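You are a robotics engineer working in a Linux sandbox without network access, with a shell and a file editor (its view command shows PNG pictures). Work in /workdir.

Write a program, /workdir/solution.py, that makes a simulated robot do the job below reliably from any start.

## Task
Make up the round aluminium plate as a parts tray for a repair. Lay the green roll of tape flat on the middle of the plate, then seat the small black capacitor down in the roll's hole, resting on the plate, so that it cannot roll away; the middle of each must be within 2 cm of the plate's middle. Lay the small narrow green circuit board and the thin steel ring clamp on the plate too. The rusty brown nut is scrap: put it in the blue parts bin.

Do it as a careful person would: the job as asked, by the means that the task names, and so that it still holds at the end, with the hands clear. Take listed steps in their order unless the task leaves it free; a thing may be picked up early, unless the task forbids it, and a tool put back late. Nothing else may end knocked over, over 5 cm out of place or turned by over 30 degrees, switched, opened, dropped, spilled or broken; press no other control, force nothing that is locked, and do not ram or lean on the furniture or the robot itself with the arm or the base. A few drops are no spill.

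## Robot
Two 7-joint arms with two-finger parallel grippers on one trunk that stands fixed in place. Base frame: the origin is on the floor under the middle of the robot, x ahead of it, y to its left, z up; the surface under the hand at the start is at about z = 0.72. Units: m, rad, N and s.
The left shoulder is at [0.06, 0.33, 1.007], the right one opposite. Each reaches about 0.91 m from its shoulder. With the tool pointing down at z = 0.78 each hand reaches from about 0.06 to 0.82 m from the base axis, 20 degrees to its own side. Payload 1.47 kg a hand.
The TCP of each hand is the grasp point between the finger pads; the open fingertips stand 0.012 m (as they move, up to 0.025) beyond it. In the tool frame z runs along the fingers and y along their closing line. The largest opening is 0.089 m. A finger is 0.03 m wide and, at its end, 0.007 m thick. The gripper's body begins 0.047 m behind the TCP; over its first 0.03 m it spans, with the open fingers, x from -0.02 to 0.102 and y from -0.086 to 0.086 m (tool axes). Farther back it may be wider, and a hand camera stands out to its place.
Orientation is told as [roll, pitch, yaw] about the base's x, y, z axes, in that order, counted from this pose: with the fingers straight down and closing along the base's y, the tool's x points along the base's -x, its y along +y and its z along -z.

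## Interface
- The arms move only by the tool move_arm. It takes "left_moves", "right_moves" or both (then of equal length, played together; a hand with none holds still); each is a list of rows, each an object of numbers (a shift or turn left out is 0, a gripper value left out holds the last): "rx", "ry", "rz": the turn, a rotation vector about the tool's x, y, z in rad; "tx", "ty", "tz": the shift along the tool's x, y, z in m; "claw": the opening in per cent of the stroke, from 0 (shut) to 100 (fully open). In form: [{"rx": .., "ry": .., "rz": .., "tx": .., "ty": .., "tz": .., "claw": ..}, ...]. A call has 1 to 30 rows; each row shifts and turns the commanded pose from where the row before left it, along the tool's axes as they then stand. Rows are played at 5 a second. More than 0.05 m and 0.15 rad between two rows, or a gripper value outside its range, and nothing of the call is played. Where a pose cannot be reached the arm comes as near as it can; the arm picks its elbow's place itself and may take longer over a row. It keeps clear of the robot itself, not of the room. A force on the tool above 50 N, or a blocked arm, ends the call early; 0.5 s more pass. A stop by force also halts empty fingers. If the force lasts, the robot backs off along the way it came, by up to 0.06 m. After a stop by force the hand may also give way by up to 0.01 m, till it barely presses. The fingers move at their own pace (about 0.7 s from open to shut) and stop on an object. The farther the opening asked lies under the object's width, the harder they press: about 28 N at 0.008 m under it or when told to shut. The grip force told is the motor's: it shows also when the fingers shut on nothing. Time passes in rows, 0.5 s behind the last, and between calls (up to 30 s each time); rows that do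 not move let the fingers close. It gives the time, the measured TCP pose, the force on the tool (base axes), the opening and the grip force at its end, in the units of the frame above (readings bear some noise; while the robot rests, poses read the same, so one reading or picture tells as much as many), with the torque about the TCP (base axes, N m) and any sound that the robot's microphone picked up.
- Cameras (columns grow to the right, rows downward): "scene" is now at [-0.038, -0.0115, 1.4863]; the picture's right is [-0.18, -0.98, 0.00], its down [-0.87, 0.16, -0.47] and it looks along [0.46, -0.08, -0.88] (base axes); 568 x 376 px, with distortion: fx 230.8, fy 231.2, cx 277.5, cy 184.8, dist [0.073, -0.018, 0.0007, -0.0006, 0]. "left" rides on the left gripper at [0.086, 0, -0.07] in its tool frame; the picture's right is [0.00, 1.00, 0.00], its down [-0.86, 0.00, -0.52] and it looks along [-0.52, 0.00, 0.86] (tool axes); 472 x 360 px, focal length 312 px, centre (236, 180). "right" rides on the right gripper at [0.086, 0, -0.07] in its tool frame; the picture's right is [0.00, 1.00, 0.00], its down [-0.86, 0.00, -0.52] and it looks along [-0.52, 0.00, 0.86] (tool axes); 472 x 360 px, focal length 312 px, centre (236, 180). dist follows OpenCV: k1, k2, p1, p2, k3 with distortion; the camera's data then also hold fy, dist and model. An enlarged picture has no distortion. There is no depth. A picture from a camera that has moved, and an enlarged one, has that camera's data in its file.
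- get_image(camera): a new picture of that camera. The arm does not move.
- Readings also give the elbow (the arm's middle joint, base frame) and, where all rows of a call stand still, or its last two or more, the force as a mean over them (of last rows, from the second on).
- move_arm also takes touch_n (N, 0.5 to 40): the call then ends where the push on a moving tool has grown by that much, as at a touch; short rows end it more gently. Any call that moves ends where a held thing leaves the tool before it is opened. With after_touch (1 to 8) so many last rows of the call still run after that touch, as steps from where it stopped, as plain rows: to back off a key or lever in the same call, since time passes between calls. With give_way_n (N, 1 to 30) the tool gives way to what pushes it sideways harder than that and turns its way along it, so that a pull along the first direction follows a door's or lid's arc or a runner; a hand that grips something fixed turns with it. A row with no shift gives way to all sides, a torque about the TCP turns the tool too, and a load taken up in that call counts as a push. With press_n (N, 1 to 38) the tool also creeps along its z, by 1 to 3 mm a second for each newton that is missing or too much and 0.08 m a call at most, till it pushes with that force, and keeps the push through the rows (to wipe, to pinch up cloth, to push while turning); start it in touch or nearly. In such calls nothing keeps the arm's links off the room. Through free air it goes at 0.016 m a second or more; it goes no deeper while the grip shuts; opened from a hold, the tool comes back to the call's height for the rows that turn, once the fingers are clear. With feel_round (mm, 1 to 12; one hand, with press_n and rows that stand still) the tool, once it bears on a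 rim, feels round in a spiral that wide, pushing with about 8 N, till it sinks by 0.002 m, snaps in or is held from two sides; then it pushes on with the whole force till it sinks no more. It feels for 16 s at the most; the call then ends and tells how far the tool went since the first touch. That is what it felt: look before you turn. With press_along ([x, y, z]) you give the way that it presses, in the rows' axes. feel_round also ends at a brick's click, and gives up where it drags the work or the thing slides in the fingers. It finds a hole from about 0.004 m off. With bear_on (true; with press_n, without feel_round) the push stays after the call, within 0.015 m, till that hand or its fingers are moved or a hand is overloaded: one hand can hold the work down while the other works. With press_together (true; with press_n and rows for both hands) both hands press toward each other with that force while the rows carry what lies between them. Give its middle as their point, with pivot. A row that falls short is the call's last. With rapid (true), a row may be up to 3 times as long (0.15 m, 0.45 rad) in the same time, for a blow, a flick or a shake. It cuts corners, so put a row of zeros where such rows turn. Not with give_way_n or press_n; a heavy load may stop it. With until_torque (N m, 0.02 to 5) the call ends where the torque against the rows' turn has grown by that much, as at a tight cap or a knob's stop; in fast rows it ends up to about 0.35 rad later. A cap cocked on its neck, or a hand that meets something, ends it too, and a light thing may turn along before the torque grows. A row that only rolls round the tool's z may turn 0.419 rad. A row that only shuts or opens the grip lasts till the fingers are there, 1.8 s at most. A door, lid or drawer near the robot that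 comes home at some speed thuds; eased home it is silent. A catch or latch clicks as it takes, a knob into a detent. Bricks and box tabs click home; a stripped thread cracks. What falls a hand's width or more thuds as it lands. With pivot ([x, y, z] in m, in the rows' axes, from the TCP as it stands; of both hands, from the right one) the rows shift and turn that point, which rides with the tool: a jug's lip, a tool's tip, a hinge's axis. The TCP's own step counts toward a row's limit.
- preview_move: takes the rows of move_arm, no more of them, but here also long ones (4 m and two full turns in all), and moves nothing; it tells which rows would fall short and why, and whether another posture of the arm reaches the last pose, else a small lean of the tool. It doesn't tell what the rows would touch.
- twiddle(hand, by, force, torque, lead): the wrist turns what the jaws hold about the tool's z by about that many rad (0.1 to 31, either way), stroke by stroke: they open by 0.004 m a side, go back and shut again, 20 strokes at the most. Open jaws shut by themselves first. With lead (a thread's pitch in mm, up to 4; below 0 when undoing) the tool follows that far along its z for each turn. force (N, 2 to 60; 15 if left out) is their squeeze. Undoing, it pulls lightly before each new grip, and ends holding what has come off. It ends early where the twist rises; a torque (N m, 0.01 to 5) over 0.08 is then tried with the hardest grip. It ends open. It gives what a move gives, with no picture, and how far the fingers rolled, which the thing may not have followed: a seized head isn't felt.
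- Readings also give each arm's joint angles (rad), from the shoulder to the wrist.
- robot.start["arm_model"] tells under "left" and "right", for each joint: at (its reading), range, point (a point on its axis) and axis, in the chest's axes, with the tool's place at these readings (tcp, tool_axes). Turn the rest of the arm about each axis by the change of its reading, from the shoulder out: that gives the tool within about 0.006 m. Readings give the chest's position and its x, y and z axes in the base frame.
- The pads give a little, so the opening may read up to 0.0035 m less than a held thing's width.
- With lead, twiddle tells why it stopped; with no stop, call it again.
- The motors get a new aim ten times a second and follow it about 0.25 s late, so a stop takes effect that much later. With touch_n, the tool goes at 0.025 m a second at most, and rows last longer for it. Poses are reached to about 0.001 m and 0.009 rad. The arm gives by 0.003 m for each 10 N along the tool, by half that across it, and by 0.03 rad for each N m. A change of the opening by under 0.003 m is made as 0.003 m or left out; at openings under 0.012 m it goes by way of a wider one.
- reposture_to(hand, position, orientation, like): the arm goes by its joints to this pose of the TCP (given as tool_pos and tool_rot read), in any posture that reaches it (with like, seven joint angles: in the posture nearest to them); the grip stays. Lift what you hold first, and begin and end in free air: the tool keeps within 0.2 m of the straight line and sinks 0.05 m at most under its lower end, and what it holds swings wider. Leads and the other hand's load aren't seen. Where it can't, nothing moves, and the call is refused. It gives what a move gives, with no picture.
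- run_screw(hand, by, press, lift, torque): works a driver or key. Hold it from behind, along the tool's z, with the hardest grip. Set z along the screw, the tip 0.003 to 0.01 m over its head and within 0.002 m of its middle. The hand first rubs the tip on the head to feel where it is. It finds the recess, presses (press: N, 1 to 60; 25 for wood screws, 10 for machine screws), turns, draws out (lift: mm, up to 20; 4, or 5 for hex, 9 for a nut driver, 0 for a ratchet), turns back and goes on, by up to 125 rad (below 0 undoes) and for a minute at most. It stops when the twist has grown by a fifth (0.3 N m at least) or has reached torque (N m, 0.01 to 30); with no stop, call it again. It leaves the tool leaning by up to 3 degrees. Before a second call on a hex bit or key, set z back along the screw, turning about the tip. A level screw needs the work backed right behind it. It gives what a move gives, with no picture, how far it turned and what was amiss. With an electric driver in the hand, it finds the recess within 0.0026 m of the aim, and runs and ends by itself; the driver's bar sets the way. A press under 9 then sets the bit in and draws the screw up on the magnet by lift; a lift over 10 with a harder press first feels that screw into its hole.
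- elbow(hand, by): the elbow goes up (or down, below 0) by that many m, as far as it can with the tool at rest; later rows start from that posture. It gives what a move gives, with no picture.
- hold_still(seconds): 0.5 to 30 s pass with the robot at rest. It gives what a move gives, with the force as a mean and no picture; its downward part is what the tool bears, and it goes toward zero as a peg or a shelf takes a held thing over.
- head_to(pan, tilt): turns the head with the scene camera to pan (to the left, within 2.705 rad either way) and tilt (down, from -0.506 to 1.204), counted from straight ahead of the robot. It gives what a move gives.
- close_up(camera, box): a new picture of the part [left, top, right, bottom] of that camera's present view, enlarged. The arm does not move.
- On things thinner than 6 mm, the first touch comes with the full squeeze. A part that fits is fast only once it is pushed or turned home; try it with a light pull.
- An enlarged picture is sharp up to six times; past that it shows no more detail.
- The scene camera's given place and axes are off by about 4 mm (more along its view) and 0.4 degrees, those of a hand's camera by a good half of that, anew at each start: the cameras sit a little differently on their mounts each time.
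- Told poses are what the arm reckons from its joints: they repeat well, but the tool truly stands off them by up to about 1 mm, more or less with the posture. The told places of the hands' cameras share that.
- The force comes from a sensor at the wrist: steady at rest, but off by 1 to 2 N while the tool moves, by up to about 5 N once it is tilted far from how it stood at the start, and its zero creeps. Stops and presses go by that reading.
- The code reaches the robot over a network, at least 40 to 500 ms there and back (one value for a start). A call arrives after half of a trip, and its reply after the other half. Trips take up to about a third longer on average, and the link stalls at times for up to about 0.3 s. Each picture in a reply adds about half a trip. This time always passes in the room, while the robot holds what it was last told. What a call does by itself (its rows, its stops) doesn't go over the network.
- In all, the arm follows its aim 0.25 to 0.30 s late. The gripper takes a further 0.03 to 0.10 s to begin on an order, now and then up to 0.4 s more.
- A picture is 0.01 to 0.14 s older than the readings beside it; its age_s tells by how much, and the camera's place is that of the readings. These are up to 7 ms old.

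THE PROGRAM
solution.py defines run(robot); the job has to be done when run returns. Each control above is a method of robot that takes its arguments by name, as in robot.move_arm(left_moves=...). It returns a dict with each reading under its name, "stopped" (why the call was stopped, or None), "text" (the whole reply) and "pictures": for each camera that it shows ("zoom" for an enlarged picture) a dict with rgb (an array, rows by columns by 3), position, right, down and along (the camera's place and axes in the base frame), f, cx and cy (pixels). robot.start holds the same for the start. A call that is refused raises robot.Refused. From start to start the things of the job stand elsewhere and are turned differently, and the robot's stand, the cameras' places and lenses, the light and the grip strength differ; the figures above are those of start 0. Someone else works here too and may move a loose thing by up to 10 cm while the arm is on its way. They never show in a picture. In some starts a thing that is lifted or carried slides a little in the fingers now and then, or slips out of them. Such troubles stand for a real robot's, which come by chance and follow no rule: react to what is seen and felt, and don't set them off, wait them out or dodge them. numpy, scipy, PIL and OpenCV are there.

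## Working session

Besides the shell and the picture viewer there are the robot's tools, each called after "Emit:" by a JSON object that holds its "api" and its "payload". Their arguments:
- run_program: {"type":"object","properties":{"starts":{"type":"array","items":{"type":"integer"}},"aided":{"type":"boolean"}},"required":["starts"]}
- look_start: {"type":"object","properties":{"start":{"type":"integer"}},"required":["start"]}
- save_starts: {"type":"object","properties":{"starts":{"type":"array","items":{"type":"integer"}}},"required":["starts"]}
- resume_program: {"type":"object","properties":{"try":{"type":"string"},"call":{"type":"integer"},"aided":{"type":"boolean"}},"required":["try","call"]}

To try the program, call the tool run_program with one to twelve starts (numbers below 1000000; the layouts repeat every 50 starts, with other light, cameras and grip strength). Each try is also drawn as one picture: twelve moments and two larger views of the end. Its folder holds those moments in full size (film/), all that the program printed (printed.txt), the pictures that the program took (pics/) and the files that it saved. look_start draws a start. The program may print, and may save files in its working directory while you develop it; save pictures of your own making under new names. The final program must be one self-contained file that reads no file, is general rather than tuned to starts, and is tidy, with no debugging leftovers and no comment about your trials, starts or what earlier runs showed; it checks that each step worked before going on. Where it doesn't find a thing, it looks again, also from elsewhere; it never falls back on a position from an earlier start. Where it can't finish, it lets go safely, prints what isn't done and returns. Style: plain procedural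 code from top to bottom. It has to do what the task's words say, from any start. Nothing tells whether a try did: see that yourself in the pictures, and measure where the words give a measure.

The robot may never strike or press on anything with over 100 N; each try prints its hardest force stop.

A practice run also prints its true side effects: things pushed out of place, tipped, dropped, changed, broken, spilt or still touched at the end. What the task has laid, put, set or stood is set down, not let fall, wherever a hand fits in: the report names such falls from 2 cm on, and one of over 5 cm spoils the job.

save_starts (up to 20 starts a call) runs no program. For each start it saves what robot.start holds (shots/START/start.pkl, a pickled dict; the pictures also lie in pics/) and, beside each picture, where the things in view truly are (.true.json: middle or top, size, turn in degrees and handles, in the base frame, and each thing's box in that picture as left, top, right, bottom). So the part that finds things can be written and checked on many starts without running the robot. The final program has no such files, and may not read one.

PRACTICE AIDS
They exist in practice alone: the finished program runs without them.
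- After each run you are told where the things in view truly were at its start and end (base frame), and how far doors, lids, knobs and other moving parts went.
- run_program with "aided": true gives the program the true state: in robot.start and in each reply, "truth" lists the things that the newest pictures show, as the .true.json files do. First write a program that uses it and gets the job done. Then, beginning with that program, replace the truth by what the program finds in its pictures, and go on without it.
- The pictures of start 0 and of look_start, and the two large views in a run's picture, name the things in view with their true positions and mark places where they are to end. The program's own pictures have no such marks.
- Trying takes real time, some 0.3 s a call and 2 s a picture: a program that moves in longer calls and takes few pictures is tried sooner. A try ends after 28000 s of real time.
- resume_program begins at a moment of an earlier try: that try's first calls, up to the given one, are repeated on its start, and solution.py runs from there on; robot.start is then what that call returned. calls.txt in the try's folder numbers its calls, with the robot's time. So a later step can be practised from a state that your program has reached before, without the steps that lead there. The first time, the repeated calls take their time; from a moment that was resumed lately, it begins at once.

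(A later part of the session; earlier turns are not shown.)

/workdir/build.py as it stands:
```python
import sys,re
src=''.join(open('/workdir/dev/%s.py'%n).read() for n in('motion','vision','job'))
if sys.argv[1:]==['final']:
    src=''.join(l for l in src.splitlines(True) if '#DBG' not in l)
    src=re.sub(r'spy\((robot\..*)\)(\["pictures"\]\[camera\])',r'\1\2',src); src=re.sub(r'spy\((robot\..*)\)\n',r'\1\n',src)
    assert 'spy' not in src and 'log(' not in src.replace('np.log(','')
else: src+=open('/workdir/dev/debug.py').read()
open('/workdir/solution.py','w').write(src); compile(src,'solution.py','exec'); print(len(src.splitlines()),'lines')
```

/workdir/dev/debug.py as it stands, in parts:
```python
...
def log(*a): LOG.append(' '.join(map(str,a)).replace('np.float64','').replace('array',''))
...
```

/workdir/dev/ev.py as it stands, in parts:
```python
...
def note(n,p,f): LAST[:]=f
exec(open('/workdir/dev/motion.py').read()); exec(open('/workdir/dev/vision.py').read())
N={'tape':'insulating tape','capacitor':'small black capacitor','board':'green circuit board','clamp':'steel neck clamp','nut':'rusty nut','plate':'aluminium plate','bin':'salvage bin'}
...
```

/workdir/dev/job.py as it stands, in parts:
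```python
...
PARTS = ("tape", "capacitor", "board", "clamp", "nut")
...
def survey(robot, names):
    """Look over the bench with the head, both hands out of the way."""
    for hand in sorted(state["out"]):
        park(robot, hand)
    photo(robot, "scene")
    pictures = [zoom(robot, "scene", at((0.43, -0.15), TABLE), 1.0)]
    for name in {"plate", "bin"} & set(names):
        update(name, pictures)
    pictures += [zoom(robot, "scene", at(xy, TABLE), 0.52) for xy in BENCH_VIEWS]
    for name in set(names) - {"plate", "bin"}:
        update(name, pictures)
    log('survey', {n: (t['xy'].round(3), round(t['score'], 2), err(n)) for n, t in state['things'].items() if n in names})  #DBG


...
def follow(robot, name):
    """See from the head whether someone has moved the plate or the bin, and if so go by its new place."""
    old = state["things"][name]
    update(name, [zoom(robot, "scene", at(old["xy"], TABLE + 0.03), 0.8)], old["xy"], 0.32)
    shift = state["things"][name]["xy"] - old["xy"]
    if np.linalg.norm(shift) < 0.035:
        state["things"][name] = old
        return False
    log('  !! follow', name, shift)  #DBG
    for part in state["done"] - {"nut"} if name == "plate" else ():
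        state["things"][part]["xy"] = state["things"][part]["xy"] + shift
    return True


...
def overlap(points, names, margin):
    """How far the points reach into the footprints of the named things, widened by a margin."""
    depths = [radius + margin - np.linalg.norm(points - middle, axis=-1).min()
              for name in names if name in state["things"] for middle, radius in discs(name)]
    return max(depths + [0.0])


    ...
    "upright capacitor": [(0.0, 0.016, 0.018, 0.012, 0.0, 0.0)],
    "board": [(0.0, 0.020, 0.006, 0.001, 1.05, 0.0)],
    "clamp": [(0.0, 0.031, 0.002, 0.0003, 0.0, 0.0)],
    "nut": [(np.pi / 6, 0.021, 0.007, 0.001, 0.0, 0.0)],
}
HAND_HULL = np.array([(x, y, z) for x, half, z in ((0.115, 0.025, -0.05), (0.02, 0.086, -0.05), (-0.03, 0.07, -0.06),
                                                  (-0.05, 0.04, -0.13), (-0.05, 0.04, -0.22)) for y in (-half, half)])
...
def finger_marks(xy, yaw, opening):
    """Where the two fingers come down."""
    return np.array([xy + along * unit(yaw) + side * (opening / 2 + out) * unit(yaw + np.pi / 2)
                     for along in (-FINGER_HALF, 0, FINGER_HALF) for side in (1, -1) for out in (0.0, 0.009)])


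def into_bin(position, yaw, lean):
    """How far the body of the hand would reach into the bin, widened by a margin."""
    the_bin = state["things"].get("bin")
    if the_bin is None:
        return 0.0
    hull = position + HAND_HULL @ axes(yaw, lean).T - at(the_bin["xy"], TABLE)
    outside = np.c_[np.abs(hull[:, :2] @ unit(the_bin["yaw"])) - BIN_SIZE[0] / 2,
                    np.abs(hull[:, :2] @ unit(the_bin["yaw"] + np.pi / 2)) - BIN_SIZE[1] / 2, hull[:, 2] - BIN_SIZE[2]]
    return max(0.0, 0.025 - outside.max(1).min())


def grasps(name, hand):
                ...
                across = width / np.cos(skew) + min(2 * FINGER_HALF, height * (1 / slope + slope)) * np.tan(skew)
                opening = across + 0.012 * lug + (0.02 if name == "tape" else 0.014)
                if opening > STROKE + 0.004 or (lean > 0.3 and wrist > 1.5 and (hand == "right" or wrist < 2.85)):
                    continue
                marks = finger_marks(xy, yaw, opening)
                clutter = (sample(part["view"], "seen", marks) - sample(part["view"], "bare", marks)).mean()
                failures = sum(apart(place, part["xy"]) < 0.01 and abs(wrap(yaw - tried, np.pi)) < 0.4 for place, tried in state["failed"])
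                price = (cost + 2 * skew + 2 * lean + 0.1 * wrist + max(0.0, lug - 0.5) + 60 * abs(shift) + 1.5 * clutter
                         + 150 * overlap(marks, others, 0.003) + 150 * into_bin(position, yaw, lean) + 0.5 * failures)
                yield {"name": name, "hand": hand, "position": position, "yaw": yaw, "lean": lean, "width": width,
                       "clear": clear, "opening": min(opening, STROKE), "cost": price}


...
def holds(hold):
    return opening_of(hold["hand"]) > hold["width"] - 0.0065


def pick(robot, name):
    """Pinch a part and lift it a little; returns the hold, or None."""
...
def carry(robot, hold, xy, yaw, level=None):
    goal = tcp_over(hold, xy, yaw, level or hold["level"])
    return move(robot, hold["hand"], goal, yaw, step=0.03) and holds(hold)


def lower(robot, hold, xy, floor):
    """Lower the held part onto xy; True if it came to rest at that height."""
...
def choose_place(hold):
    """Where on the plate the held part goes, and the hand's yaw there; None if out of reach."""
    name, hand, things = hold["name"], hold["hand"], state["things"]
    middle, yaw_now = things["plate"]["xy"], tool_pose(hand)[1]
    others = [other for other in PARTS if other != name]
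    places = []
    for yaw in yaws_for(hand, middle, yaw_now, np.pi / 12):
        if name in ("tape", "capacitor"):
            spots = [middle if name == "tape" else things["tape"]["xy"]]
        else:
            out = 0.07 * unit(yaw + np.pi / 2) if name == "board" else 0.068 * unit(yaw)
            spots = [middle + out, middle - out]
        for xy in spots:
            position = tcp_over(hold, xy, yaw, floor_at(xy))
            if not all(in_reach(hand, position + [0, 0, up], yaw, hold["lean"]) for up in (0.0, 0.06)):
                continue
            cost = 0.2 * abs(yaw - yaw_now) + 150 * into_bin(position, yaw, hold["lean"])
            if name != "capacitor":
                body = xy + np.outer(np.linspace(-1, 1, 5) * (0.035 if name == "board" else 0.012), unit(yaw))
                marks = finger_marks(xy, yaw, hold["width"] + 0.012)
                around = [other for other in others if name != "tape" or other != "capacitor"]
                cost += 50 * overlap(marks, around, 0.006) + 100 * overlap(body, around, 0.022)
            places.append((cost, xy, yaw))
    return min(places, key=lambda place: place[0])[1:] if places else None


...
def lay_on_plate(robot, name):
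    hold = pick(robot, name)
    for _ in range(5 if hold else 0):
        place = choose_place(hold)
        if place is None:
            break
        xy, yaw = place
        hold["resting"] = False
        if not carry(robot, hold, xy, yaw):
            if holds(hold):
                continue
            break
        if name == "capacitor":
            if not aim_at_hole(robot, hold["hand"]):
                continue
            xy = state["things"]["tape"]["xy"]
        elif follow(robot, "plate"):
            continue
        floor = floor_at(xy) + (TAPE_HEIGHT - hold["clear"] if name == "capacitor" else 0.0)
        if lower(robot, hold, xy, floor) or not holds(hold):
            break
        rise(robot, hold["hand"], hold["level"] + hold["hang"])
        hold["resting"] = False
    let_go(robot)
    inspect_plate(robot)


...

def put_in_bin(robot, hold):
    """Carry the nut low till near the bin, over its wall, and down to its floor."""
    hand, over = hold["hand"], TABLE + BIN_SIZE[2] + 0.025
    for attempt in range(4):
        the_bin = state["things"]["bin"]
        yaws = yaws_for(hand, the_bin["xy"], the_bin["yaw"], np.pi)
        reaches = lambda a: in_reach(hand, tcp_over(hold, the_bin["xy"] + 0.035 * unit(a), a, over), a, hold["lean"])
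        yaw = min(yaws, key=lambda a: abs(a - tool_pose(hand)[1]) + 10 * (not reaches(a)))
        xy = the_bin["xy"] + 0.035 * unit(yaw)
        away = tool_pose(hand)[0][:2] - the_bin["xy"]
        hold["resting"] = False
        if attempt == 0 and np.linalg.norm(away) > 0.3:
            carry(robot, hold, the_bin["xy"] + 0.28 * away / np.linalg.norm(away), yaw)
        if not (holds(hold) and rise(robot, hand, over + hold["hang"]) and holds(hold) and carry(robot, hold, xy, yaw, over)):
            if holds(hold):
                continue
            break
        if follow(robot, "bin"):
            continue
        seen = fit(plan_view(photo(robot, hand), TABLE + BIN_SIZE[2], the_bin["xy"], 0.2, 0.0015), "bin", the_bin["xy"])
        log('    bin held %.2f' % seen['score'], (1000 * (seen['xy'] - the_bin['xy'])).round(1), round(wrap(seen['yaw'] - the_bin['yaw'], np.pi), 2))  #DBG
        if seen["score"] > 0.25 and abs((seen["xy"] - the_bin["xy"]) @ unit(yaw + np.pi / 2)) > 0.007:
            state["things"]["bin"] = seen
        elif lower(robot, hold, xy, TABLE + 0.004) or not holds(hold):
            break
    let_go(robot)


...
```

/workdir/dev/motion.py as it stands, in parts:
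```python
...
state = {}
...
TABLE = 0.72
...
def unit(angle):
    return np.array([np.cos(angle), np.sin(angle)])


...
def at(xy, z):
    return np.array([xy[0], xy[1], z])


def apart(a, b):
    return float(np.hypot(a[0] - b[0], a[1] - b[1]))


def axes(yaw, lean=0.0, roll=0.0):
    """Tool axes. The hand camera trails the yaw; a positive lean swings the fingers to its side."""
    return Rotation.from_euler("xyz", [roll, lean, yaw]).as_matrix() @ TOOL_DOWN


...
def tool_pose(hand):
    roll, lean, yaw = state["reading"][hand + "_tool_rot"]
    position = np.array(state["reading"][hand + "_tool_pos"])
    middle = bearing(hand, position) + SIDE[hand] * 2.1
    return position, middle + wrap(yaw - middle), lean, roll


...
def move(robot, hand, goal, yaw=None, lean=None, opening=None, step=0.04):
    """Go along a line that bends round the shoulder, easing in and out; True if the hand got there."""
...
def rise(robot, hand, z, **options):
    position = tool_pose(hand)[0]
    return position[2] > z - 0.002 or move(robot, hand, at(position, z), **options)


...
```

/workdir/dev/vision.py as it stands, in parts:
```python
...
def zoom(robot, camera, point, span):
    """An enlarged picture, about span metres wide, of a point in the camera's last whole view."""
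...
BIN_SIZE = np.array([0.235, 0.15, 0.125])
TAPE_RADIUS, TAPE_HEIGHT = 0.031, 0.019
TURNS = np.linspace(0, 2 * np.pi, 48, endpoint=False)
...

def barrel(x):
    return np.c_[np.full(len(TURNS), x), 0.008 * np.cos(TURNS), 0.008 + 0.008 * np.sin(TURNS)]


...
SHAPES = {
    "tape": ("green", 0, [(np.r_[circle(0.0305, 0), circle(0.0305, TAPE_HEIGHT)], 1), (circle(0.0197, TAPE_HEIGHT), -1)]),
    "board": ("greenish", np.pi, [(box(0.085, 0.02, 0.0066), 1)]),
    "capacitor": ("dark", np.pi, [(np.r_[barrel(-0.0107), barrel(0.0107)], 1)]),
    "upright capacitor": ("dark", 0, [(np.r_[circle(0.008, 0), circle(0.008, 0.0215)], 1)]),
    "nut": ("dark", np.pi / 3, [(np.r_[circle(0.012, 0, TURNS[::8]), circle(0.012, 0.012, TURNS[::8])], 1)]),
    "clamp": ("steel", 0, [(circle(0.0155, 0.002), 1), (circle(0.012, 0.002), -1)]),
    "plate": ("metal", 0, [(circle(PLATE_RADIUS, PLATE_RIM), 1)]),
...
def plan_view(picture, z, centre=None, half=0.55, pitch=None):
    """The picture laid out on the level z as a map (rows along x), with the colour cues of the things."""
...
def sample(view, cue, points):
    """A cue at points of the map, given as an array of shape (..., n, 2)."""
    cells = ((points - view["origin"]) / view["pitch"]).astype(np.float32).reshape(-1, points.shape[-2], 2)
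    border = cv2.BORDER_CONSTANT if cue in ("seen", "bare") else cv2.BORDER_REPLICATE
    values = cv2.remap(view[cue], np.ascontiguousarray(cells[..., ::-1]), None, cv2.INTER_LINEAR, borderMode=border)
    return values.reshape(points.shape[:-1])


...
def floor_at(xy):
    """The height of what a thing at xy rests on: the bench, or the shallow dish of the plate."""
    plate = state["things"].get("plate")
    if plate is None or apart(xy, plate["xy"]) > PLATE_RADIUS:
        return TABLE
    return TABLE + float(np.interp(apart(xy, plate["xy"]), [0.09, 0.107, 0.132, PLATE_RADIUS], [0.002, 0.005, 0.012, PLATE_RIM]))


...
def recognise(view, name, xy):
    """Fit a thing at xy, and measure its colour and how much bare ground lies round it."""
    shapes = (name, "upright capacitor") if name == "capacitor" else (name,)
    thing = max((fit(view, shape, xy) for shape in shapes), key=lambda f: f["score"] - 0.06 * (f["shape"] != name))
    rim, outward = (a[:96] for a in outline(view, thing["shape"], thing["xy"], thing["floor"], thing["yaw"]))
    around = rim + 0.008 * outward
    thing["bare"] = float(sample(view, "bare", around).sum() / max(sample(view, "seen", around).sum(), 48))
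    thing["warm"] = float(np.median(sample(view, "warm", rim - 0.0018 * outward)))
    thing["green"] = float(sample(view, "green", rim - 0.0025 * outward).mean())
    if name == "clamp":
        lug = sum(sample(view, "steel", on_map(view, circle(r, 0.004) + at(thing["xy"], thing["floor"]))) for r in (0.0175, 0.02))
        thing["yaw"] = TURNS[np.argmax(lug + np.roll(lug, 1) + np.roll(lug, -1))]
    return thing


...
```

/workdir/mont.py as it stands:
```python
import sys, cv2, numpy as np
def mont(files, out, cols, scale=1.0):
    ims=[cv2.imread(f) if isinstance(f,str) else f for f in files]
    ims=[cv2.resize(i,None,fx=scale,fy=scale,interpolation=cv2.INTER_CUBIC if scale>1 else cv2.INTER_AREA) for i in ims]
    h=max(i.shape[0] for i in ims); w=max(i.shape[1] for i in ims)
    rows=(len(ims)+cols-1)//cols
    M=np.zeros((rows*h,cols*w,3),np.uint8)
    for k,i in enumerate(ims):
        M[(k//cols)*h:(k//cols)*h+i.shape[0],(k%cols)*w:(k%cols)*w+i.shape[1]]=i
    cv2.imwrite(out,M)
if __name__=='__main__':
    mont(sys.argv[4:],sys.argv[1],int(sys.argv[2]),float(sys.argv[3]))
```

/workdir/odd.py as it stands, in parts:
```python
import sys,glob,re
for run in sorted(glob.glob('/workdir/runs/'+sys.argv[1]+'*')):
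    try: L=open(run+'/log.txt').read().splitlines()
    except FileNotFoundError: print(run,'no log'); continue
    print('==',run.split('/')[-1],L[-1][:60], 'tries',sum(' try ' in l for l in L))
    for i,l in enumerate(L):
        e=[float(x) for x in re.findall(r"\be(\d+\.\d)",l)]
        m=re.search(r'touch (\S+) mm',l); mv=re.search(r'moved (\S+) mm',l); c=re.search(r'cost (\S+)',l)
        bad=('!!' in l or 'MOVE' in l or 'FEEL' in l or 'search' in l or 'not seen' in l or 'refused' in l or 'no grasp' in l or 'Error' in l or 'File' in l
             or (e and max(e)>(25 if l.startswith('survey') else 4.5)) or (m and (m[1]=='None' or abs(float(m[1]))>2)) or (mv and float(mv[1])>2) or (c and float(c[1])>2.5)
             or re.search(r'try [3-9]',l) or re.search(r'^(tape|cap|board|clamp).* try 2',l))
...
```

```bash
cd /workdir && python3 - <<'E'
def sub(path,pairs):
    s=open(path).read()
    for a,b in pairs:
        assert s.count(a)==1,(s.count(a),a)
        s=s.replace(a,b)
    open(path,'w').write(s)
sub('dev/vision.py',[
('''def barrel(x):
    return np.c_[np.full(len(TURNS), x), 0.008 * np.cos(TURNS), 0.008 + 0.008 * np.sin(TURNS)]
''','''def lying(radius, length, turns=TURNS):
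    """A cylinder or prism that lies on the ground along x."""
    y, z = radius * np.cos(turns), radius * np.sin(turns)
    return np.concatenate([np.c_[np.full(len(turns), x), y, z - z.min()] for x in (-length / 2, length / 2)])
'''),
('[(np.r_[barrel(-0.0107), barrel(0.0107)], 1)]','[(lying(0.008, 0.0215), 1)]'),
('''    "clamp": ("steel", 0,''','''    "upright nut": ("dark", np.pi, [(lying(0.012, 0.012, TURNS[::8]), 1)]),
    "clamp": ("steel", 0,'''),
('''    shapes = (name, "upright capacitor") if name == "capacitor" else (name,)
''','''    shapes = [shape for shape in SHAPES if shape.endswith(name)]
'''),
])
sub('dev/job.py',[
('''    log('survey',''','''    rear = plan_view(zoom(robot, "scene", at((0.75, 0.2), TABLE), 1.2), TABLE, np.array([0.8, 0.15]), np.array([0.3, 0.6]), 0.004)
    black = ((rear["dark"] > 0.9) & (np.abs(rear["warm"]) < 0.3)).astype(np.float32)
    bulky = cv2.dilate(cv2.erode(black, np.ones((5, 5))), np.ones((11, 11)))
    state["rear"] = dict(rear, bulky=cv2.GaussianBlur(bulky, (0, 0), 2.5))
    cv2.imwrite('bulky.png', (np.hstack([rear['dark'], state['rear']['bulky']]) * 255).astype(np.uint8))  #DBG
    log('survey','''),
('''    """Look over the bench with the head, both hands out of the way."""''','''    """Look over the bench with the head, both hands out of the way; also map the bulky things at the rear."""'''),
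('''    "board": [(0.0, 0.020, 0.006, 0.001, 1.05, 0.0)],''','''    "board": [(0.0, 0.020, 0.006, 0.0005, 1.05, 0.0)],'''),
('''    "nut": [(np.pi / 6, 0.021, 0.007, 0.001, 0.0, 0.0)],
''','''    "nut": [(np.pi / 6, 0.021, 0.007, 0.001, 0.0, 0.0)],
    "upright nut": [(np.pi / 2, 0.012, 0.012, 0.003, 0.0, 0.0), (0.0, 0.024, 0.012, 0.003, 0.0, 0.6)],
'''),
('''def into_bin(position, yaw, lean):
    """How far the body of the hand would reach into the bin, widened by a margin."""
    the_bin = state["things"].get("bin")
    if the_bin is None:
        return 0.0
    hull = position + HAND_HULL @ axes(yaw, lean).T - at(the_bin["xy"], TABLE)
    outside = np.c_[np.abs(hull[:, :2] @ unit(the_bin["yaw"])) - BIN_SIZE[0] / 2,
                    np.abs(hull[:, :2] @ unit(the_bin["yaw"] + np.pi / 2)) - BIN_SIZE[1] / 2, hull[:, 2] - BIN_SIZE[2]]
    return max(0.0, 0.025 - outside.max(1).min())
''','''def crowding(position, yaw, lean):
    """A cost for the body of the hand coming near the bin or the bulky things at the rear."""
    hull = position + HAND_HULL @ axes(yaw, lean).T
    cost = 1.5 * (sample(state["rear"], "bulky", hull[:, :2]) * sample(state["rear"], "seen", hull[:, :2])).max()
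    the_bin = state["things"].get("bin")
    if the_bin is not None:
        flat = (hull[:, :2] - the_bin["xy"]) @ np.c_[unit(the_bin["yaw"]), unit(the_bin["yaw"] + np.pi / 2)]
        outside = np.c_[np.abs(flat) - BIN_SIZE[:2] / 2, hull[:, 2] - TABLE - BIN_SIZE[2]]
        cost += 150 * max(0.0, 0.025 - outside.max(1).min())
    return cost
'''),
('''150 * overlap(marks, others, 0.003) + 150 * into_bin(position, yaw, lean) + 0.5 * failures)''','''150 * overlap(marks, others, 0.003) + crowding(position, yaw, lean) + 0.5 * failures)'''),
('''    return move(robot, hold["hand"], goal, yaw, step=0.03) and holds(hold)''','''    return move(robot, hold["hand"], goal, yaw, step=0.02 if hold["name"] == "capacitor" else 0.03) and holds(hold)'''),
('''    middle, yaw_now = things["plate"]["xy"], tool_pose(hand)[1]
    others = [other for other in PARTS if other != name]
''','''    middle, (here, yaw_now, _, _) = things["plate"]["xy"], tool_pose(hand)
    others = [other for other in PARTS if other != name]
'''),
('''            cost = 0.2 * abs(yaw - yaw_now) + 150 * into_bin(position, yaw, hold["lean"])
            if name != "capacitor":
                body = xy + np.outer(np.linspace(-1, 1, 5) * (0.035 if name == "board" else 0.012), unit(yaw))
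                marks = finger_marks(xy, yaw, hold["width"] + 0.012)
                around = [other for other in others if name != "tape" or other != "capacitor"]
                cost += 50 * overlap(marks, around, 0.006) + 100 * overlap(body, around, 0.022)
''','''            cost = 0.2 * abs(yaw - yaw_now) + crowding(position, yaw, hold["lean"])
            if name != "capacitor":
                cost += 50 * overlap(finger_marks(xy, yaw, hold["width"] + 0.012), others, 0.006)
            if name in ("board", "clamp"):
                body = xy + np.outer(np.linspace(-1, 1, 5) * (0.035 if name == "board" else 0.012), unit(yaw))
                cost += 100 * overlap(body, others, 0.022) + 8 * overlap(np.linspace(here[:2], xy, 30), ["tape"], 0.02)
'''),
('''    if np.linalg.norm(shift) < 0.035:''','''    if np.linalg.norm(shift) < 0.04:'''),
('''    hold = pick(robot, name)
    for _ in range(5 if hold else 0):
        place = choose_place(hold)
        if place is None:
            break
        xy, yaw = place
        hold["resting"] = False
''','''    """Pick a part, set it down in its place on the plate, and inspect the plate."""
    hold = pick(robot, name)
    nudges = [0.0, 0.007, -0.007]
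    for _ in range(7 if hold else 0):
        place = choose_place(hold)
        if place is None or not nudges:
            break
        xy, yaw = place
        hold["resting"] = False
'''),
('''        floor = floor_at(xy) + (TAPE_HEIGHT - hold["clear"] if name == "capacitor" else 0.0)
        if lower(robot, hold, xy, floor) or not holds(hold):
            break
        rise(robot, hold["hand"], hold["level"] + hold["hang"])
        hold["resting"] = False
''','''        floor = floor_at(xy) + (TAPE_HEIGHT - hold["clear"] if name == "capacitor" else 0.0)
        # A part that has slid in the fingers may catch on something: then try a little to either side.
        if lower(robot, hold, xy + nudges.pop(0) * unit(yaw), floor) or not holds(hold) or not nudges:
            break
        rise(robot, hold["hand"], hold["level"] + hold["hang"])
        hold["resting"] = False
'''),
('''        if place is None or not nudges:
''','''        if place is None:
'''),
('''def put_in_bin(robot, hold):''','''def last_low_point(start):
    """The point on the plate where the nut, coming from start, rises to the bin without passing over the parts."""
    middle, goal = state["things"]["plate"]["xy"], state["things"]["bin"]["xy"]
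    points = [middle + 0.1 * unit(turn) for turn in TURNS if apart(middle + 0.1 * unit(turn), goal) > 0.27]
    way = lambda point: np.r_[np.linspace(start, point, 30), np.linspace(point, goal, 30)]
    return min(points, key=lambda point: 4 * overlap(way(point), ["tape"], 0.03) + overlap(way(point), ["board", "clamp"], 0.02)
               + 0.3 * apart(point, goal), default=start)


def put_in_bin(robot, hold):'''),
('''        away = tool_pose(hand)[0][:2] - the_bin["xy"]
        hold["resting"] = False
        if attempt == 0 and np.linalg.norm(away) > 0.3:
            carry(robot, hold, the_bin["xy"] + 0.28 * away / np.linalg.norm(away), yaw)
''','''        here = tool_pose(hand)[0][:2]
        hold["resting"] = False
        if attempt == 0 and apart(here, the_bin["xy"]) > 0.38 and "plate" in state["things"]:
            carry(robot, hold, last_low_point(here), yaw)
'''),
('''        if follow(robot, "bin"):
''','''        if attempt == 0 and follow(robot, "bin"):
'''),
])
E
python3 build.py
```

```text
1061 lines
```

Emit:
{"api": "run_program", "payload": {"starts": [67,68,70,71,72,73,74,75,76,77,78,79], "aided": true}}

```text
start 67: the program ran to its end; ended at 270 s after 136 calls; force stops 0; side effects: none; picture: runs/011_start67/film.png
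truly, at the start (base frame, m): insulating tape middle [0.372, 0.367, 0.729], turned 128.0 degrees; aluminium plate middle [0.438, -0.004, 0.729], turned 86.0 degrees; small black capacitor middle [0.441, 0.435, 0.728], turned 113.0 degrees; green circuit board middle [0.679, 0.108, 0.723], turned -175.0 degrees; steel neck clamp middle [0.334, 0.193, 0.722], turned -9.0 degrees; rusty nut middle [0.586, 0.198, 0.726], turned 157.0 degrees; salvage bin middle [0.388, -0.345, 0.782], turned -64.0 degrees
truly, at the end (base frame, m): insulating tape middle [0.44, -0.002, 0.731], turned 128.0 degrees; aluminium plate middle [0.438, -0.004, 0.729], turned 86.0 degrees; small black capacitor middle [0.44, -0.005, 0.73], turned 118.0 degrees; green circuit board middle [0.432, 0.067, 0.725], turned -175.0 degrees; steel neck clamp middle [0.368, 0.008, 0.724], turned -8.0 degrees; rusty nut middle [0.356, -0.362, 0.73], turned 27.0 degrees; salvage bin middle [0.388, -0.345, 0.783], turned -64.0 degrees
truly, parts that move: pliers handle turns from 0 (shut) to 32 (open) degrees: 0.1 at the start, 0.1 to 0.1 on the way, 0.1 at the end

start 68: the program ran to its end; ended at 326 s after 178 calls; force stops 0; side effects: none; picture: runs/011_start68/film.png
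truly, at the start (base frame, m): insulating tape middle [0.562, 0.204, 0.729], turned -138.0 degrees; aluminium plate middle [0.485, -0.047, 0.729], turned 91.0 degrees; small black capacitor middle [0.66, 0.172, 0.728], turned -27.0 degrees; green circuit board middle [0.735, 0.016, 0.723], turned -132.0 degrees; steel neck clamp middle [0.55, 0.331, 0.722], turned 55.0 degrees; rusty nut middle [0.475, 0.49, 0.726], turned 139.0 degrees; salvage bin middle [0.552, -0.333, 0.782], turned -89.0 degrees
truly, at the end (base frame, m): insulating tape middle [0.488, -0.047, 0.731], turned -138.0 degrees; aluminium plate middle [0.485, -0.047, 0.729], turned 91.0 degrees; small black capacitor middle [0.485, -0.052, 0.73], turned -28.0 degrees; green circuit board middle [0.534, -0.092, 0.725], turned -132.0 degrees; steel neck clamp middle [0.422, -0.076, 0.724], turned 55.0 degrees; rusty nut middle [0.519, -0.333, 0.73], turned -59.0 degrees; salvage bin middle [0.552, -0.333, 0.783], turned -89.0 degrees
truly, parts that move: pliers handle turns from 0 (shut) to 32 (open) degrees: 0.1 at the start, 0.1 to 0.1 on the way, 0.1 at the end; television volume up key slides from 0 (shut) to 2 (open) mm: -0 at the start, -0 to -0 on the way, -0 at the end

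start 70: the program ran to its end; ended at 212 s after 120 calls; force stops 0; side effects: none; picture: runs/011_start70/film.png
truly, at the start (base frame, m): insulating tape middle [0.364, 0.275, 0.729], turned -25.0 degrees; aluminium plate middle [0.418, -0.05, 0.729], turned -179.0 degrees; small black capacitor middle [0.231, 0.206, 0.728], turned -124.0 degrees; green circuit board middle [0.752, 0.017, 0.723], turned -44.0 degrees; steel neck clamp middle [0.512, 0.294, 0.722], turned -14.0 degrees; rusty nut middle [0.256, 0.141, 0.726], turned -85.0 degrees; salvage bin middle [0.471, -0.4, 0.782], turned 119.0 degrees
truly, at the end (base frame, m): insulating tape middle [0.42, -0.05, 0.731], turned -25.0 degrees; aluminium plate middle [0.418, -0.05, 0.729], turned -179.0 degrees; small black capacitor middle [0.42, -0.052, 0.73], turned -125.0 degrees; green circuit board middle [0.465, 0.002, 0.725], turned -45.0 degrees; steel neck clamp middle [0.35, -0.066, 0.724], turned -14.0 degrees; rusty nut middle [0.441, -0.415, 0.73], turned 88.0 degrees; salvage bin middle [0.471, -0.4, 0.783], turned 119.0 degrees
truly, parts that move: pliers handle turns from 0 (shut) to 32 (open) degrees: 0.1 at the start, 0.1 to 0.1 on the way, 0.1 at the end

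start 71: the program ran to its end; ended at 257 s after 190 calls; force stops 0; side effects: none; picture: runs/011_start71/film.png
truly, at the start (base frame, m): insulating tape middle [0.373, 0.305, 0.729], turned 166.0 degrees; aluminium plate middle [0.46, -0.02, 0.729], turned -90.0 degrees; small black capacitor middle [0.304, 0.178, 0.728], turned 64.0 degrees; green circuit board middle [0.735, 0.12, 0.723], turned -11.0 degrees; steel neck clamp middle [0.545, 0.211, 0.722], turned -163.0 degrees; rusty nut middle [0.395, 0.446, 0.726], turned -110.0 degrees; salvage bin middle [0.536, -0.297, 0.782], turned -104.0 degrees
truly, at the end (base frame, m): insulating tape middle [0.461, -0.019, 0.731], turned 166.0 degrees; aluminium plate middle [0.46, -0.02, 0.729], turned -90.0 degrees; small black capacitor middle [0.461, -0.018, 0.73], turned 63.0 degrees; green circuit board middle [0.468, 0.049, 0.725], turned -8.0 degrees; steel neck clamp middle [0.53, -0.011, 0.724], turned -164.0 degrees; rusty nut middle [0.572, -0.305, 0.73], turned -134.0 degrees; salvage bin middle [0.536, -0.297, 0.783], turned -104.0 degrees
truly, parts that move: pliers handle turns from 0 (shut) to 32 (open) degrees: 0.1 at the start, 0.1 to 0.1 on the way, 0.1 at the end

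start 72: the program ran to its end; ended at 243 s after 149 calls; force stops 0; side effects: none; picture: runs/011_start72/film.png
truly, at the start (base frame, m): insulating tape middle [0.251, 0.221, 0.729], turned -143.0 degrees; aluminium plate middle [0.393, -0.132, 0.729], turned 89.0 degrees; small black capacitor middle [0.393, 0.266, 0.728], turned 118.0 degrees; green circuit board middle [0.725, -0.025, 0.723], turned 40.0 degrees; steel neck clamp middle [0.64, 0.122, 0.722], turned -169.0 degrees; rusty nut middle [0.495, 0.235, 0.726], turned 64.0 degrees; salvage bin middle [0.314, -0.391, 0.782], turned 100.0 degrees
truly, at the end (base frame, m): insulating tape middle [0.394, -0.133, 0.731], turned -143.0 degrees; aluminium plate middle [0.393, -0.132, 0.729], turned 89.0 degrees; small black capacitor middle [0.393, -0.132, 0.73], turned 118.0 degrees; green circuit board middle [0.437, -0.187, 0.725], turned 41.0 degrees; steel neck clamp middle [0.329, -0.131, 0.724], turned -170.0 degrees; rusty nut middle [0.279, -0.397, 0.73], turned -109.0 degrees; salvage bin middle [0.314, -0.391, 0.783], turned 100.0 degrees
truly, parts that move: pliers handle turns from 0 (shut) to 32 (open) degrees: 0.1 at the start, 0.1 to 0.1 on the way, 0.1 at the end

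start 73: the program ran to its end; ended at 279 s after 155 calls; force stops 0; side effects: none; picture: runs/011_start73/film.png
truly, at the start (base frame, m): insulating tape middle [0.351, 0.269, 0.729], turned -20.0 degrees; aluminium plate middle [0.436, -0.057, 0.729], turned -84.0 degrees; small black capacitor middle [0.438, 0.317, 0.728], turned 141.0 degrees; green circuit board middle [0.728, -0.033, 0.723], turned -108.0 degrees; steel neck clamp middle [0.612, 0.141, 0.722], turned 72.0 degrees; rusty nut middle [0.532, 0.29, 0.726], turned -5.0 degrees; salvage bin middle [0.492, -0.38, 0.782], turned -68.0 degrees
truly, at the end (base frame, m): insulating tape middle [0.437, -0.058, 0.731], turned -20.0 degrees; aluminium plate middle [0.436, -0.057, 0.729], turned -84.0 degrees; small black capacitor middle [0.433, -0.056, 0.73], turned 137.0 degrees; green circuit board middle [0.503, -0.079, 0.725], turned -108.0 degrees; steel neck clamp middle [0.477, -0.006, 0.724], turned 73.0 degrees; rusty nut middle [0.46, -0.392, 0.73], turned -158.0 degrees; salvage bin middle [0.492, -0.38, 0.783], turned -68.0 degrees
truly, parts that move: television channel up key slides from 0 (shut) to 2 (open) mm: -0 at the start, -0 to -0 on the way, -0 at the end; television channel down key slides from 0 (shut) to 2 (open) mm: -0 at the start, -0 to -0 on the way, -0 at the end; television volume up key slides from 0 (shut) to 2 (open) mm: -0 at the start, -0 to -0 on the way, -0 at the end; television volume down key slides from 0 (shut) to 2 (open) mm: -0 at the start, -0 to -0 on the way, -0 at the end; television menu key slides from 0 (shut) to 2 (open) mm: -0 at the start, -0 to -0 on the way, -0 at the end; television power key slides from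 0 (shut) to 2 (open) mm: -0 at the start, -0 to -0 on the way, -0 at the end; pliers handle turns from 0 (shut) to 32 (open) degrees: 0.1 at the start, 0.1 to 0.1 on the way, 0.1 at the end

start 74: the program ran to its end; ended at 238 s after 155 calls; force stops 0; side effects: none; picture: runs/011_start74/film.png
truly, at the start (base frame, m): insulating tape middle [0.496, 0.338, 0.729], turned -21.0 degrees; aluminium plate middle [0.41, -0.02, 0.729], turned -90.0 degrees; small black capacitor middle [0.599, 0.214, 0.728], turned -99.0 degrees; green circuit board middle [0.711, 0.084, 0.723], turned 161.0 degrees; steel neck clamp middle [0.41, 0.387, 0.722], turned -51.0 degrees; rusty nut middle [0.676, 0.176, 0.726], turned -137.0 degrees; salvage bin middle [0.445, -0.339, 0.782], turned 134.0 degrees
truly, at the end (base frame, m): insulating tape middle [0.413, -0.02, 0.731], turned -23.0 degrees; aluminium plate middle [0.41, -0.019, 0.729], turned -90.0 degrees; small black capacitor middle [0.411, -0.024, 0.73], turned -101.0 degrees; green circuit board middle [0.411, 0.049, 0.725], turned -177.0 degrees; steel neck clamp middle [0.356, -0.057, 0.724], turned -111.0 degrees; rusty nut middle [0.419, -0.364, 0.73], turned 104.0 degrees; salvage bin middle [0.445, -0.339, 0.783], turned 134.0 degrees
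truly, parts that move: pliers handle turns from 0 (shut) to 32 (open) degrees: 0.1 at the start, 0.1 to 0.1 on the way, 0.1 at the end

start 75: the program ran to its end; ended at 281 s after 176 calls; force stops 0; side effects: none; picture: runs/011_start75/film.png
truly, at the start (base frame, m): insulating tape middle [0.329, 0.456, 0.729], turned -140.0 degrees; aluminium plate middle [0.448, 0.034, 0.729], turned -97.0 degrees; small black capacitor middle [0.554, 0.259, 0.728], turned -128.0 degrees; green circuit board middle [0.787, 0.155, 0.723], turned -142.0 degrees; steel neck clamp middle [0.58, 0.443, 0.722], turned 47.0 degrees; rusty nut middle [0.717, 0.223, 0.726], turned -37.0 degrees; salvage bin middle [0.555, -0.258, 0.782], turned -97.0 degrees
truly, at the end (base frame, m): insulating tape middle [0.448, 0.035, 0.731], turned -140.0 degrees; aluminium plate middle [0.448, 0.034, 0.729], turned -97.0 degrees; small black capacitor middle [0.45, 0.035, 0.73], turned -128.0 degrees; green circuit board middle [0.475, -0.03, 0.725], turned -156.0 degrees; steel neck clamp middle [0.504, 0.066, 0.724], turned 47.0 degrees; rusty nut middle [0.592, -0.261, 0.734], turned -7.0 degrees; salvage bin middle [0.555, -0.258, 0.783], turned -97.0 degrees
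truly, parts that move: pliers handle turns from 0 (shut) to 32 (open) degrees: 0.1 at the start, 0.1 to 0.1 on the way, 0.1 at the end

start 76: the program ran to its end; ended at 239 s after 136 calls; force stops 0; side effects: none; picture: runs/011_start76/film.png
truly, at the start (base frame, m): insulating tape middle [0.391, 0.284, 0.729], turned -102.0 degrees; aluminium plate middle [0.41, 0.03, 0.729], turned -90.0 degrees; small black capacitor middle [0.427, 0.439, 0.728], turned -50.0 degrees; green circuit board middle [0.75, 0.07, 0.723], turned 51.0 degrees; steel neck clamp middle [0.51, 0.304, 0.722], turned 81.0 degrees; rusty nut middle [0.424, 0.503, 0.726], turned -2.0 degrees; salvage bin middle [0.418, -0.279, 0.782], turned -154.0 degrees
truly, at the end (base frame, m): insulating tape middle [0.412, 0.028, 0.731], turned -102.0 degrees; aluminium plate middle [0.41, 0.03, 0.729], turned -90.0 degrees; small black capacitor middle [0.411, 0.029, 0.73], turned -52.0 degrees; green circuit board middle [0.394, 0.097, 0.725], turned 18.0 degrees; steel neck clamp middle [0.463, 0.069, 0.724], turned 66.0 degrees; rusty nut middle [0.434, -0.313, 0.73], turned -64.0 degrees; salvage bin middle [0.418, -0.279, 0.783], turned -154.0 degrees
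truly, parts that move: pliers handle turns from 0 (shut) to 32 (open) degrees: 0.1 at the start, 0.1 to 0.1 on the way, 0.1 at the end

start 77: the program ran to its end; ended at 198 s after 118 calls; force stops 0; side effects: none; picture: runs/011_start77/film.png
truly, at the start (base frame, m): insulating tape middle [0.347, 0.457, 0.729], turned 153.0 degrees; aluminium plate middle [0.416, 0.018, 0.729], turned 179.0 degrees; small black capacitor middle [0.531, 0.244, 0.728], turned -100.0 degrees; green circuit board middle [0.695, 0.163, 0.723], turned -86.0 degrees; steel neck clamp middle [0.61, 0.246, 0.722], turned 96.0 degrees; rusty nut middle [0.299, 0.335, 0.726], turned 28.0 degrees; salvage bin middle [0.485, -0.314, 0.782], turned -111.0 degrees
truly, at the end (base frame, m): insulating tape middle [0.417, 0.017, 0.731], turned 153.0 degrees; aluminium plate middle [0.416, 0.018, 0.729], turned 179.0 degrees; small black capacitor middle [0.417, 0.017, 0.73], turned -99.0 degrees; green circuit board middle [0.484, 0.024, 0.725], turned -86.0 degrees; steel neck clamp middle [0.425, 0.085, 0.724], turned 111.0 degrees; rusty nut middle [0.519, -0.327, 0.73], turned -20.0 degrees; salvage bin middle [0.485, -0.314, 0.783], turned -111.0 degrees
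truly, parts that move: pliers handle turns from 0 (shut) to 32 (open) degrees: 0.1 at the start, 0.1 to 0.1 on the way, 0.1 at the end

start 78: the program ran to its end; ended at 238 s after 141 calls; force stops 0; side effects: none; picture: runs/011_start78/film.png
truly, at the start (base frame, m): insulating tape middle [0.291, 0.26, 0.729], turned -149.0 degrees; aluminium plate middle [0.41, -0.07, 0.729], turned -90.0 degrees; small black capacitor middle [0.471, 0.299, 0.728], turned -168.0 degrees; green circuit board middle [0.681, 0.016, 0.723], turned 49.0 degrees; steel neck clamp middle [0.399, 0.119, 0.722], turned -99.0 degrees; rusty nut middle [0.699, 0.123, 0.726], turned -147.0 degrees; salvage bin middle [0.474, -0.388, 0.782], turned 135.0 degrees
truly, at the end (base frame, m): insulating tape middle [0.411, -0.07, 0.731], turned -149.0 degrees; aluminium plate middle [0.41, -0.07, 0.729], turned -90.0 degrees; small black capacitor middle [0.408, -0.068, 0.73], turned -164.0 degrees; green circuit board middle [0.358, -0.023, 0.725], turned 50.0 degrees; steel neck clamp middle [0.453, -0.012, 0.724], turned -98.0 degrees; rusty nut middle [0.449, -0.412, 0.73], turned 104.0 degrees; salvage bin middle [0.474, -0.388, 0.783], turned 135.0 degrees
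truly, parts that move: pliers handle turns from 0 (shut) to 32 (open) degrees: 0.1 at the start, 0.1 to 0.1 on the way, 0.1 at the end

start 79: the program ran to its end; ended at 276 s after 143 calls; force stops 0; side effects: none; picture: runs/011_start79/film.png
truly, at the start (base frame, m): insulating tape middle [0.317, 0.432, 0.729], turned -98.0 degrees; aluminium plate middle [0.41, 0.03, 0.729], turned -90.0 degrees; small black capacitor middle [0.408, 0.305, 0.728], turned 172.0 degrees; green circuit board middle [0.654, 0.083, 0.723], turned 144.0 degrees; steel neck clamp middle [0.42, 0.392, 0.722], turned 15.0 degrees; rusty nut middle [0.439, 0.494, 0.726], turned -7.0 degrees; salvage bin middle [0.433, -0.286, 0.782], turned 154.0 degrees
truly, at the end (base frame, m): insulating tape middle [0.415, 0.034, 0.731], turned -98.0 degrees; aluminium plate middle [0.41, 0.03, 0.729], turned -90.0 degrees; small black capacitor middle [0.414, 0.033, 0.73], turned 173.0 degrees; green circuit board middle [0.45, 0.089, 0.725], turned 144.0 degrees; steel neck clamp middle [0.348, -0.003, 0.724], turned 15.0 degrees; rusty nut middle [0.417, -0.317, 0.73], turned -116.0 degrees; salvage bin middle [0.433, -0.286, 0.783], turned 154.0 degrees
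truly, parts that move: pliers handle turns from 0 (shut) to 32 (open) degrees: 0.1 at the start, 0.1 to 0.1 on the way, 0.1 at the end
```

```bash
cd /workdir && python3 odd.py 011 | sed 's/the commanded pose is now the measured one//; s/END \[.*\]//' | cut -c1-200; python3 mont.py v/a.png 6 1 runs/011_start{67,68,73,75,76,78}/bulky.png
```

```text
== 011_start67  t=270 {'l tries 6
== 011_start68  t=326 {'l tries 7
   plate e4.3 {'tape': (0.99, 0.003, 'e4.0'), 'board': (0.99, 0.066, 'e4.7'), 'clamp': (0.7, 0.066, 'e3.7')} ['board', 'capacitor', 'clamp', 'tape']
   again nut 0.84 moved 3.3 mm 0.54 e5.6
   again nut 0.85 moved 3.2 mm 0.50 e5.8
   again nut 0.84 moved 2.7 mm 0.33 e5.5
   again nut 0.85 moved 3.0 mm 0.54 e5.8
   again nut 0.85 moved 3.0 mm 0.36 e6.0
   again nut 0.85 moved 3.2 mm 0.50 e6.1
   again nut 0.85 moved 3.2 mm 0.51 e6.2
   again nut 0.85 moved 3.4 mm 0.52 e6.3
   nut try 3 t=259
   lower nut touch 2.7 mm 0.0209
== 011_start70  t=211 {'l tries 5
   lower nut touch 2.1 mm 0.0208
== 011_start71  t=257 {'l tries 7
   again board 0.85 moved 56.0 mm 0.05 e1.9
   again nut 0.84 moved 3.7 mm 0.63 e5.2
   again nut 0.83 moved 3.9 mm 0.60 e5.4
   again nut 0.83 moved 3.4 mm 0.53 e4.6
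   again nut 0.82 moved 3.2 mm 0.57 e4.4
   again nut 0.83 moved 3.3 mm 0.52 e4.6
   again nut 0.83 moved 3.2 mm 0.53 e4.4
   again nut 0.82 moved 3.9 mm 0.50 e5.1
   again nut 0.82 moved 3.7 mm 0.52 e5.0
   nut try 3 t=198
   again nut 0.85 moved 3.1 mm 0.56 e4.3
   again nut 0.86 moved 3.2 mm 0.57 e4.3
== 011_start72  t=243 {'l tries 6
   again nut 0.83 moved 3.7 mm 0.54 e4.8
== 011_start73  t=279 {'l tries 6
   search board
== 011_start74  t=238 {'l tries 7
   again tape 0.79 moved 59.0 mm 0.00 e2.2
   MOVE left [0.433 0.045 0.779] 2.8 -0.0 got [0.4681 0.0493 0.7792] 2.8 0.004 stopped in row 10 (left hand): the held thing left the tool;  [0.808, 0.386, -0.206, 2.145, 0.134, 0.62, 0.168]
   !! LOST board [0.4681 0.0493 0.7792] stopped in row 10 (left hand): the held thing left the tool; 
   board try 2 t=115
   FEEL stopped in row 14 (left hand): the held thing left the tool; 
   !! LOST board [0.408  0.0499 0.7538] stopped in row 14 (left hand): the held thing left the tool; 
== 011_start75  t=281 {'l tries 7
   again nut 0.79 moved 2.6 mm 0.44 e3.6
   again nut 0.78 moved 3.9 mm 0.59 e4.5
   again nut 0.78 moved 3.3 mm 0.45 e4.0
   MOVE left [0.716 0.223 0.779] 0.39 0.0 got [0.7166 0.2235 0.7796] 0.39 0.0 stopped in row 5 (left hand): the held thing left the tool;  [0.201, 0.89, -0.059, 1.267, 0.059, 0.984, -2.627]
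   !! grip failed 0.0115 stopped in row 5 (left hand): the held thing left the tool; 
   !! LOST nut [0.7166 0.2235 0.7796] stopped in row 5 (left hand): the held thing left the tool; 
   nut try 3 t=226
== 011_start76  t=239 {'l tries 6
== 011_start77  t=198 {'l tries 5
== 011_start78  t=238 {'l tries 6
   again nut 0.81 moved 3.9 mm 0.52 e5.3
== 011_start79  t=276 {'l tries 6
   lower tape touch 4.8 mm 0.06
   lower tape touch 4.5 mm 0.06
   again capacitor 0.64 moved 55.4 mm 0.06 e0.3
```

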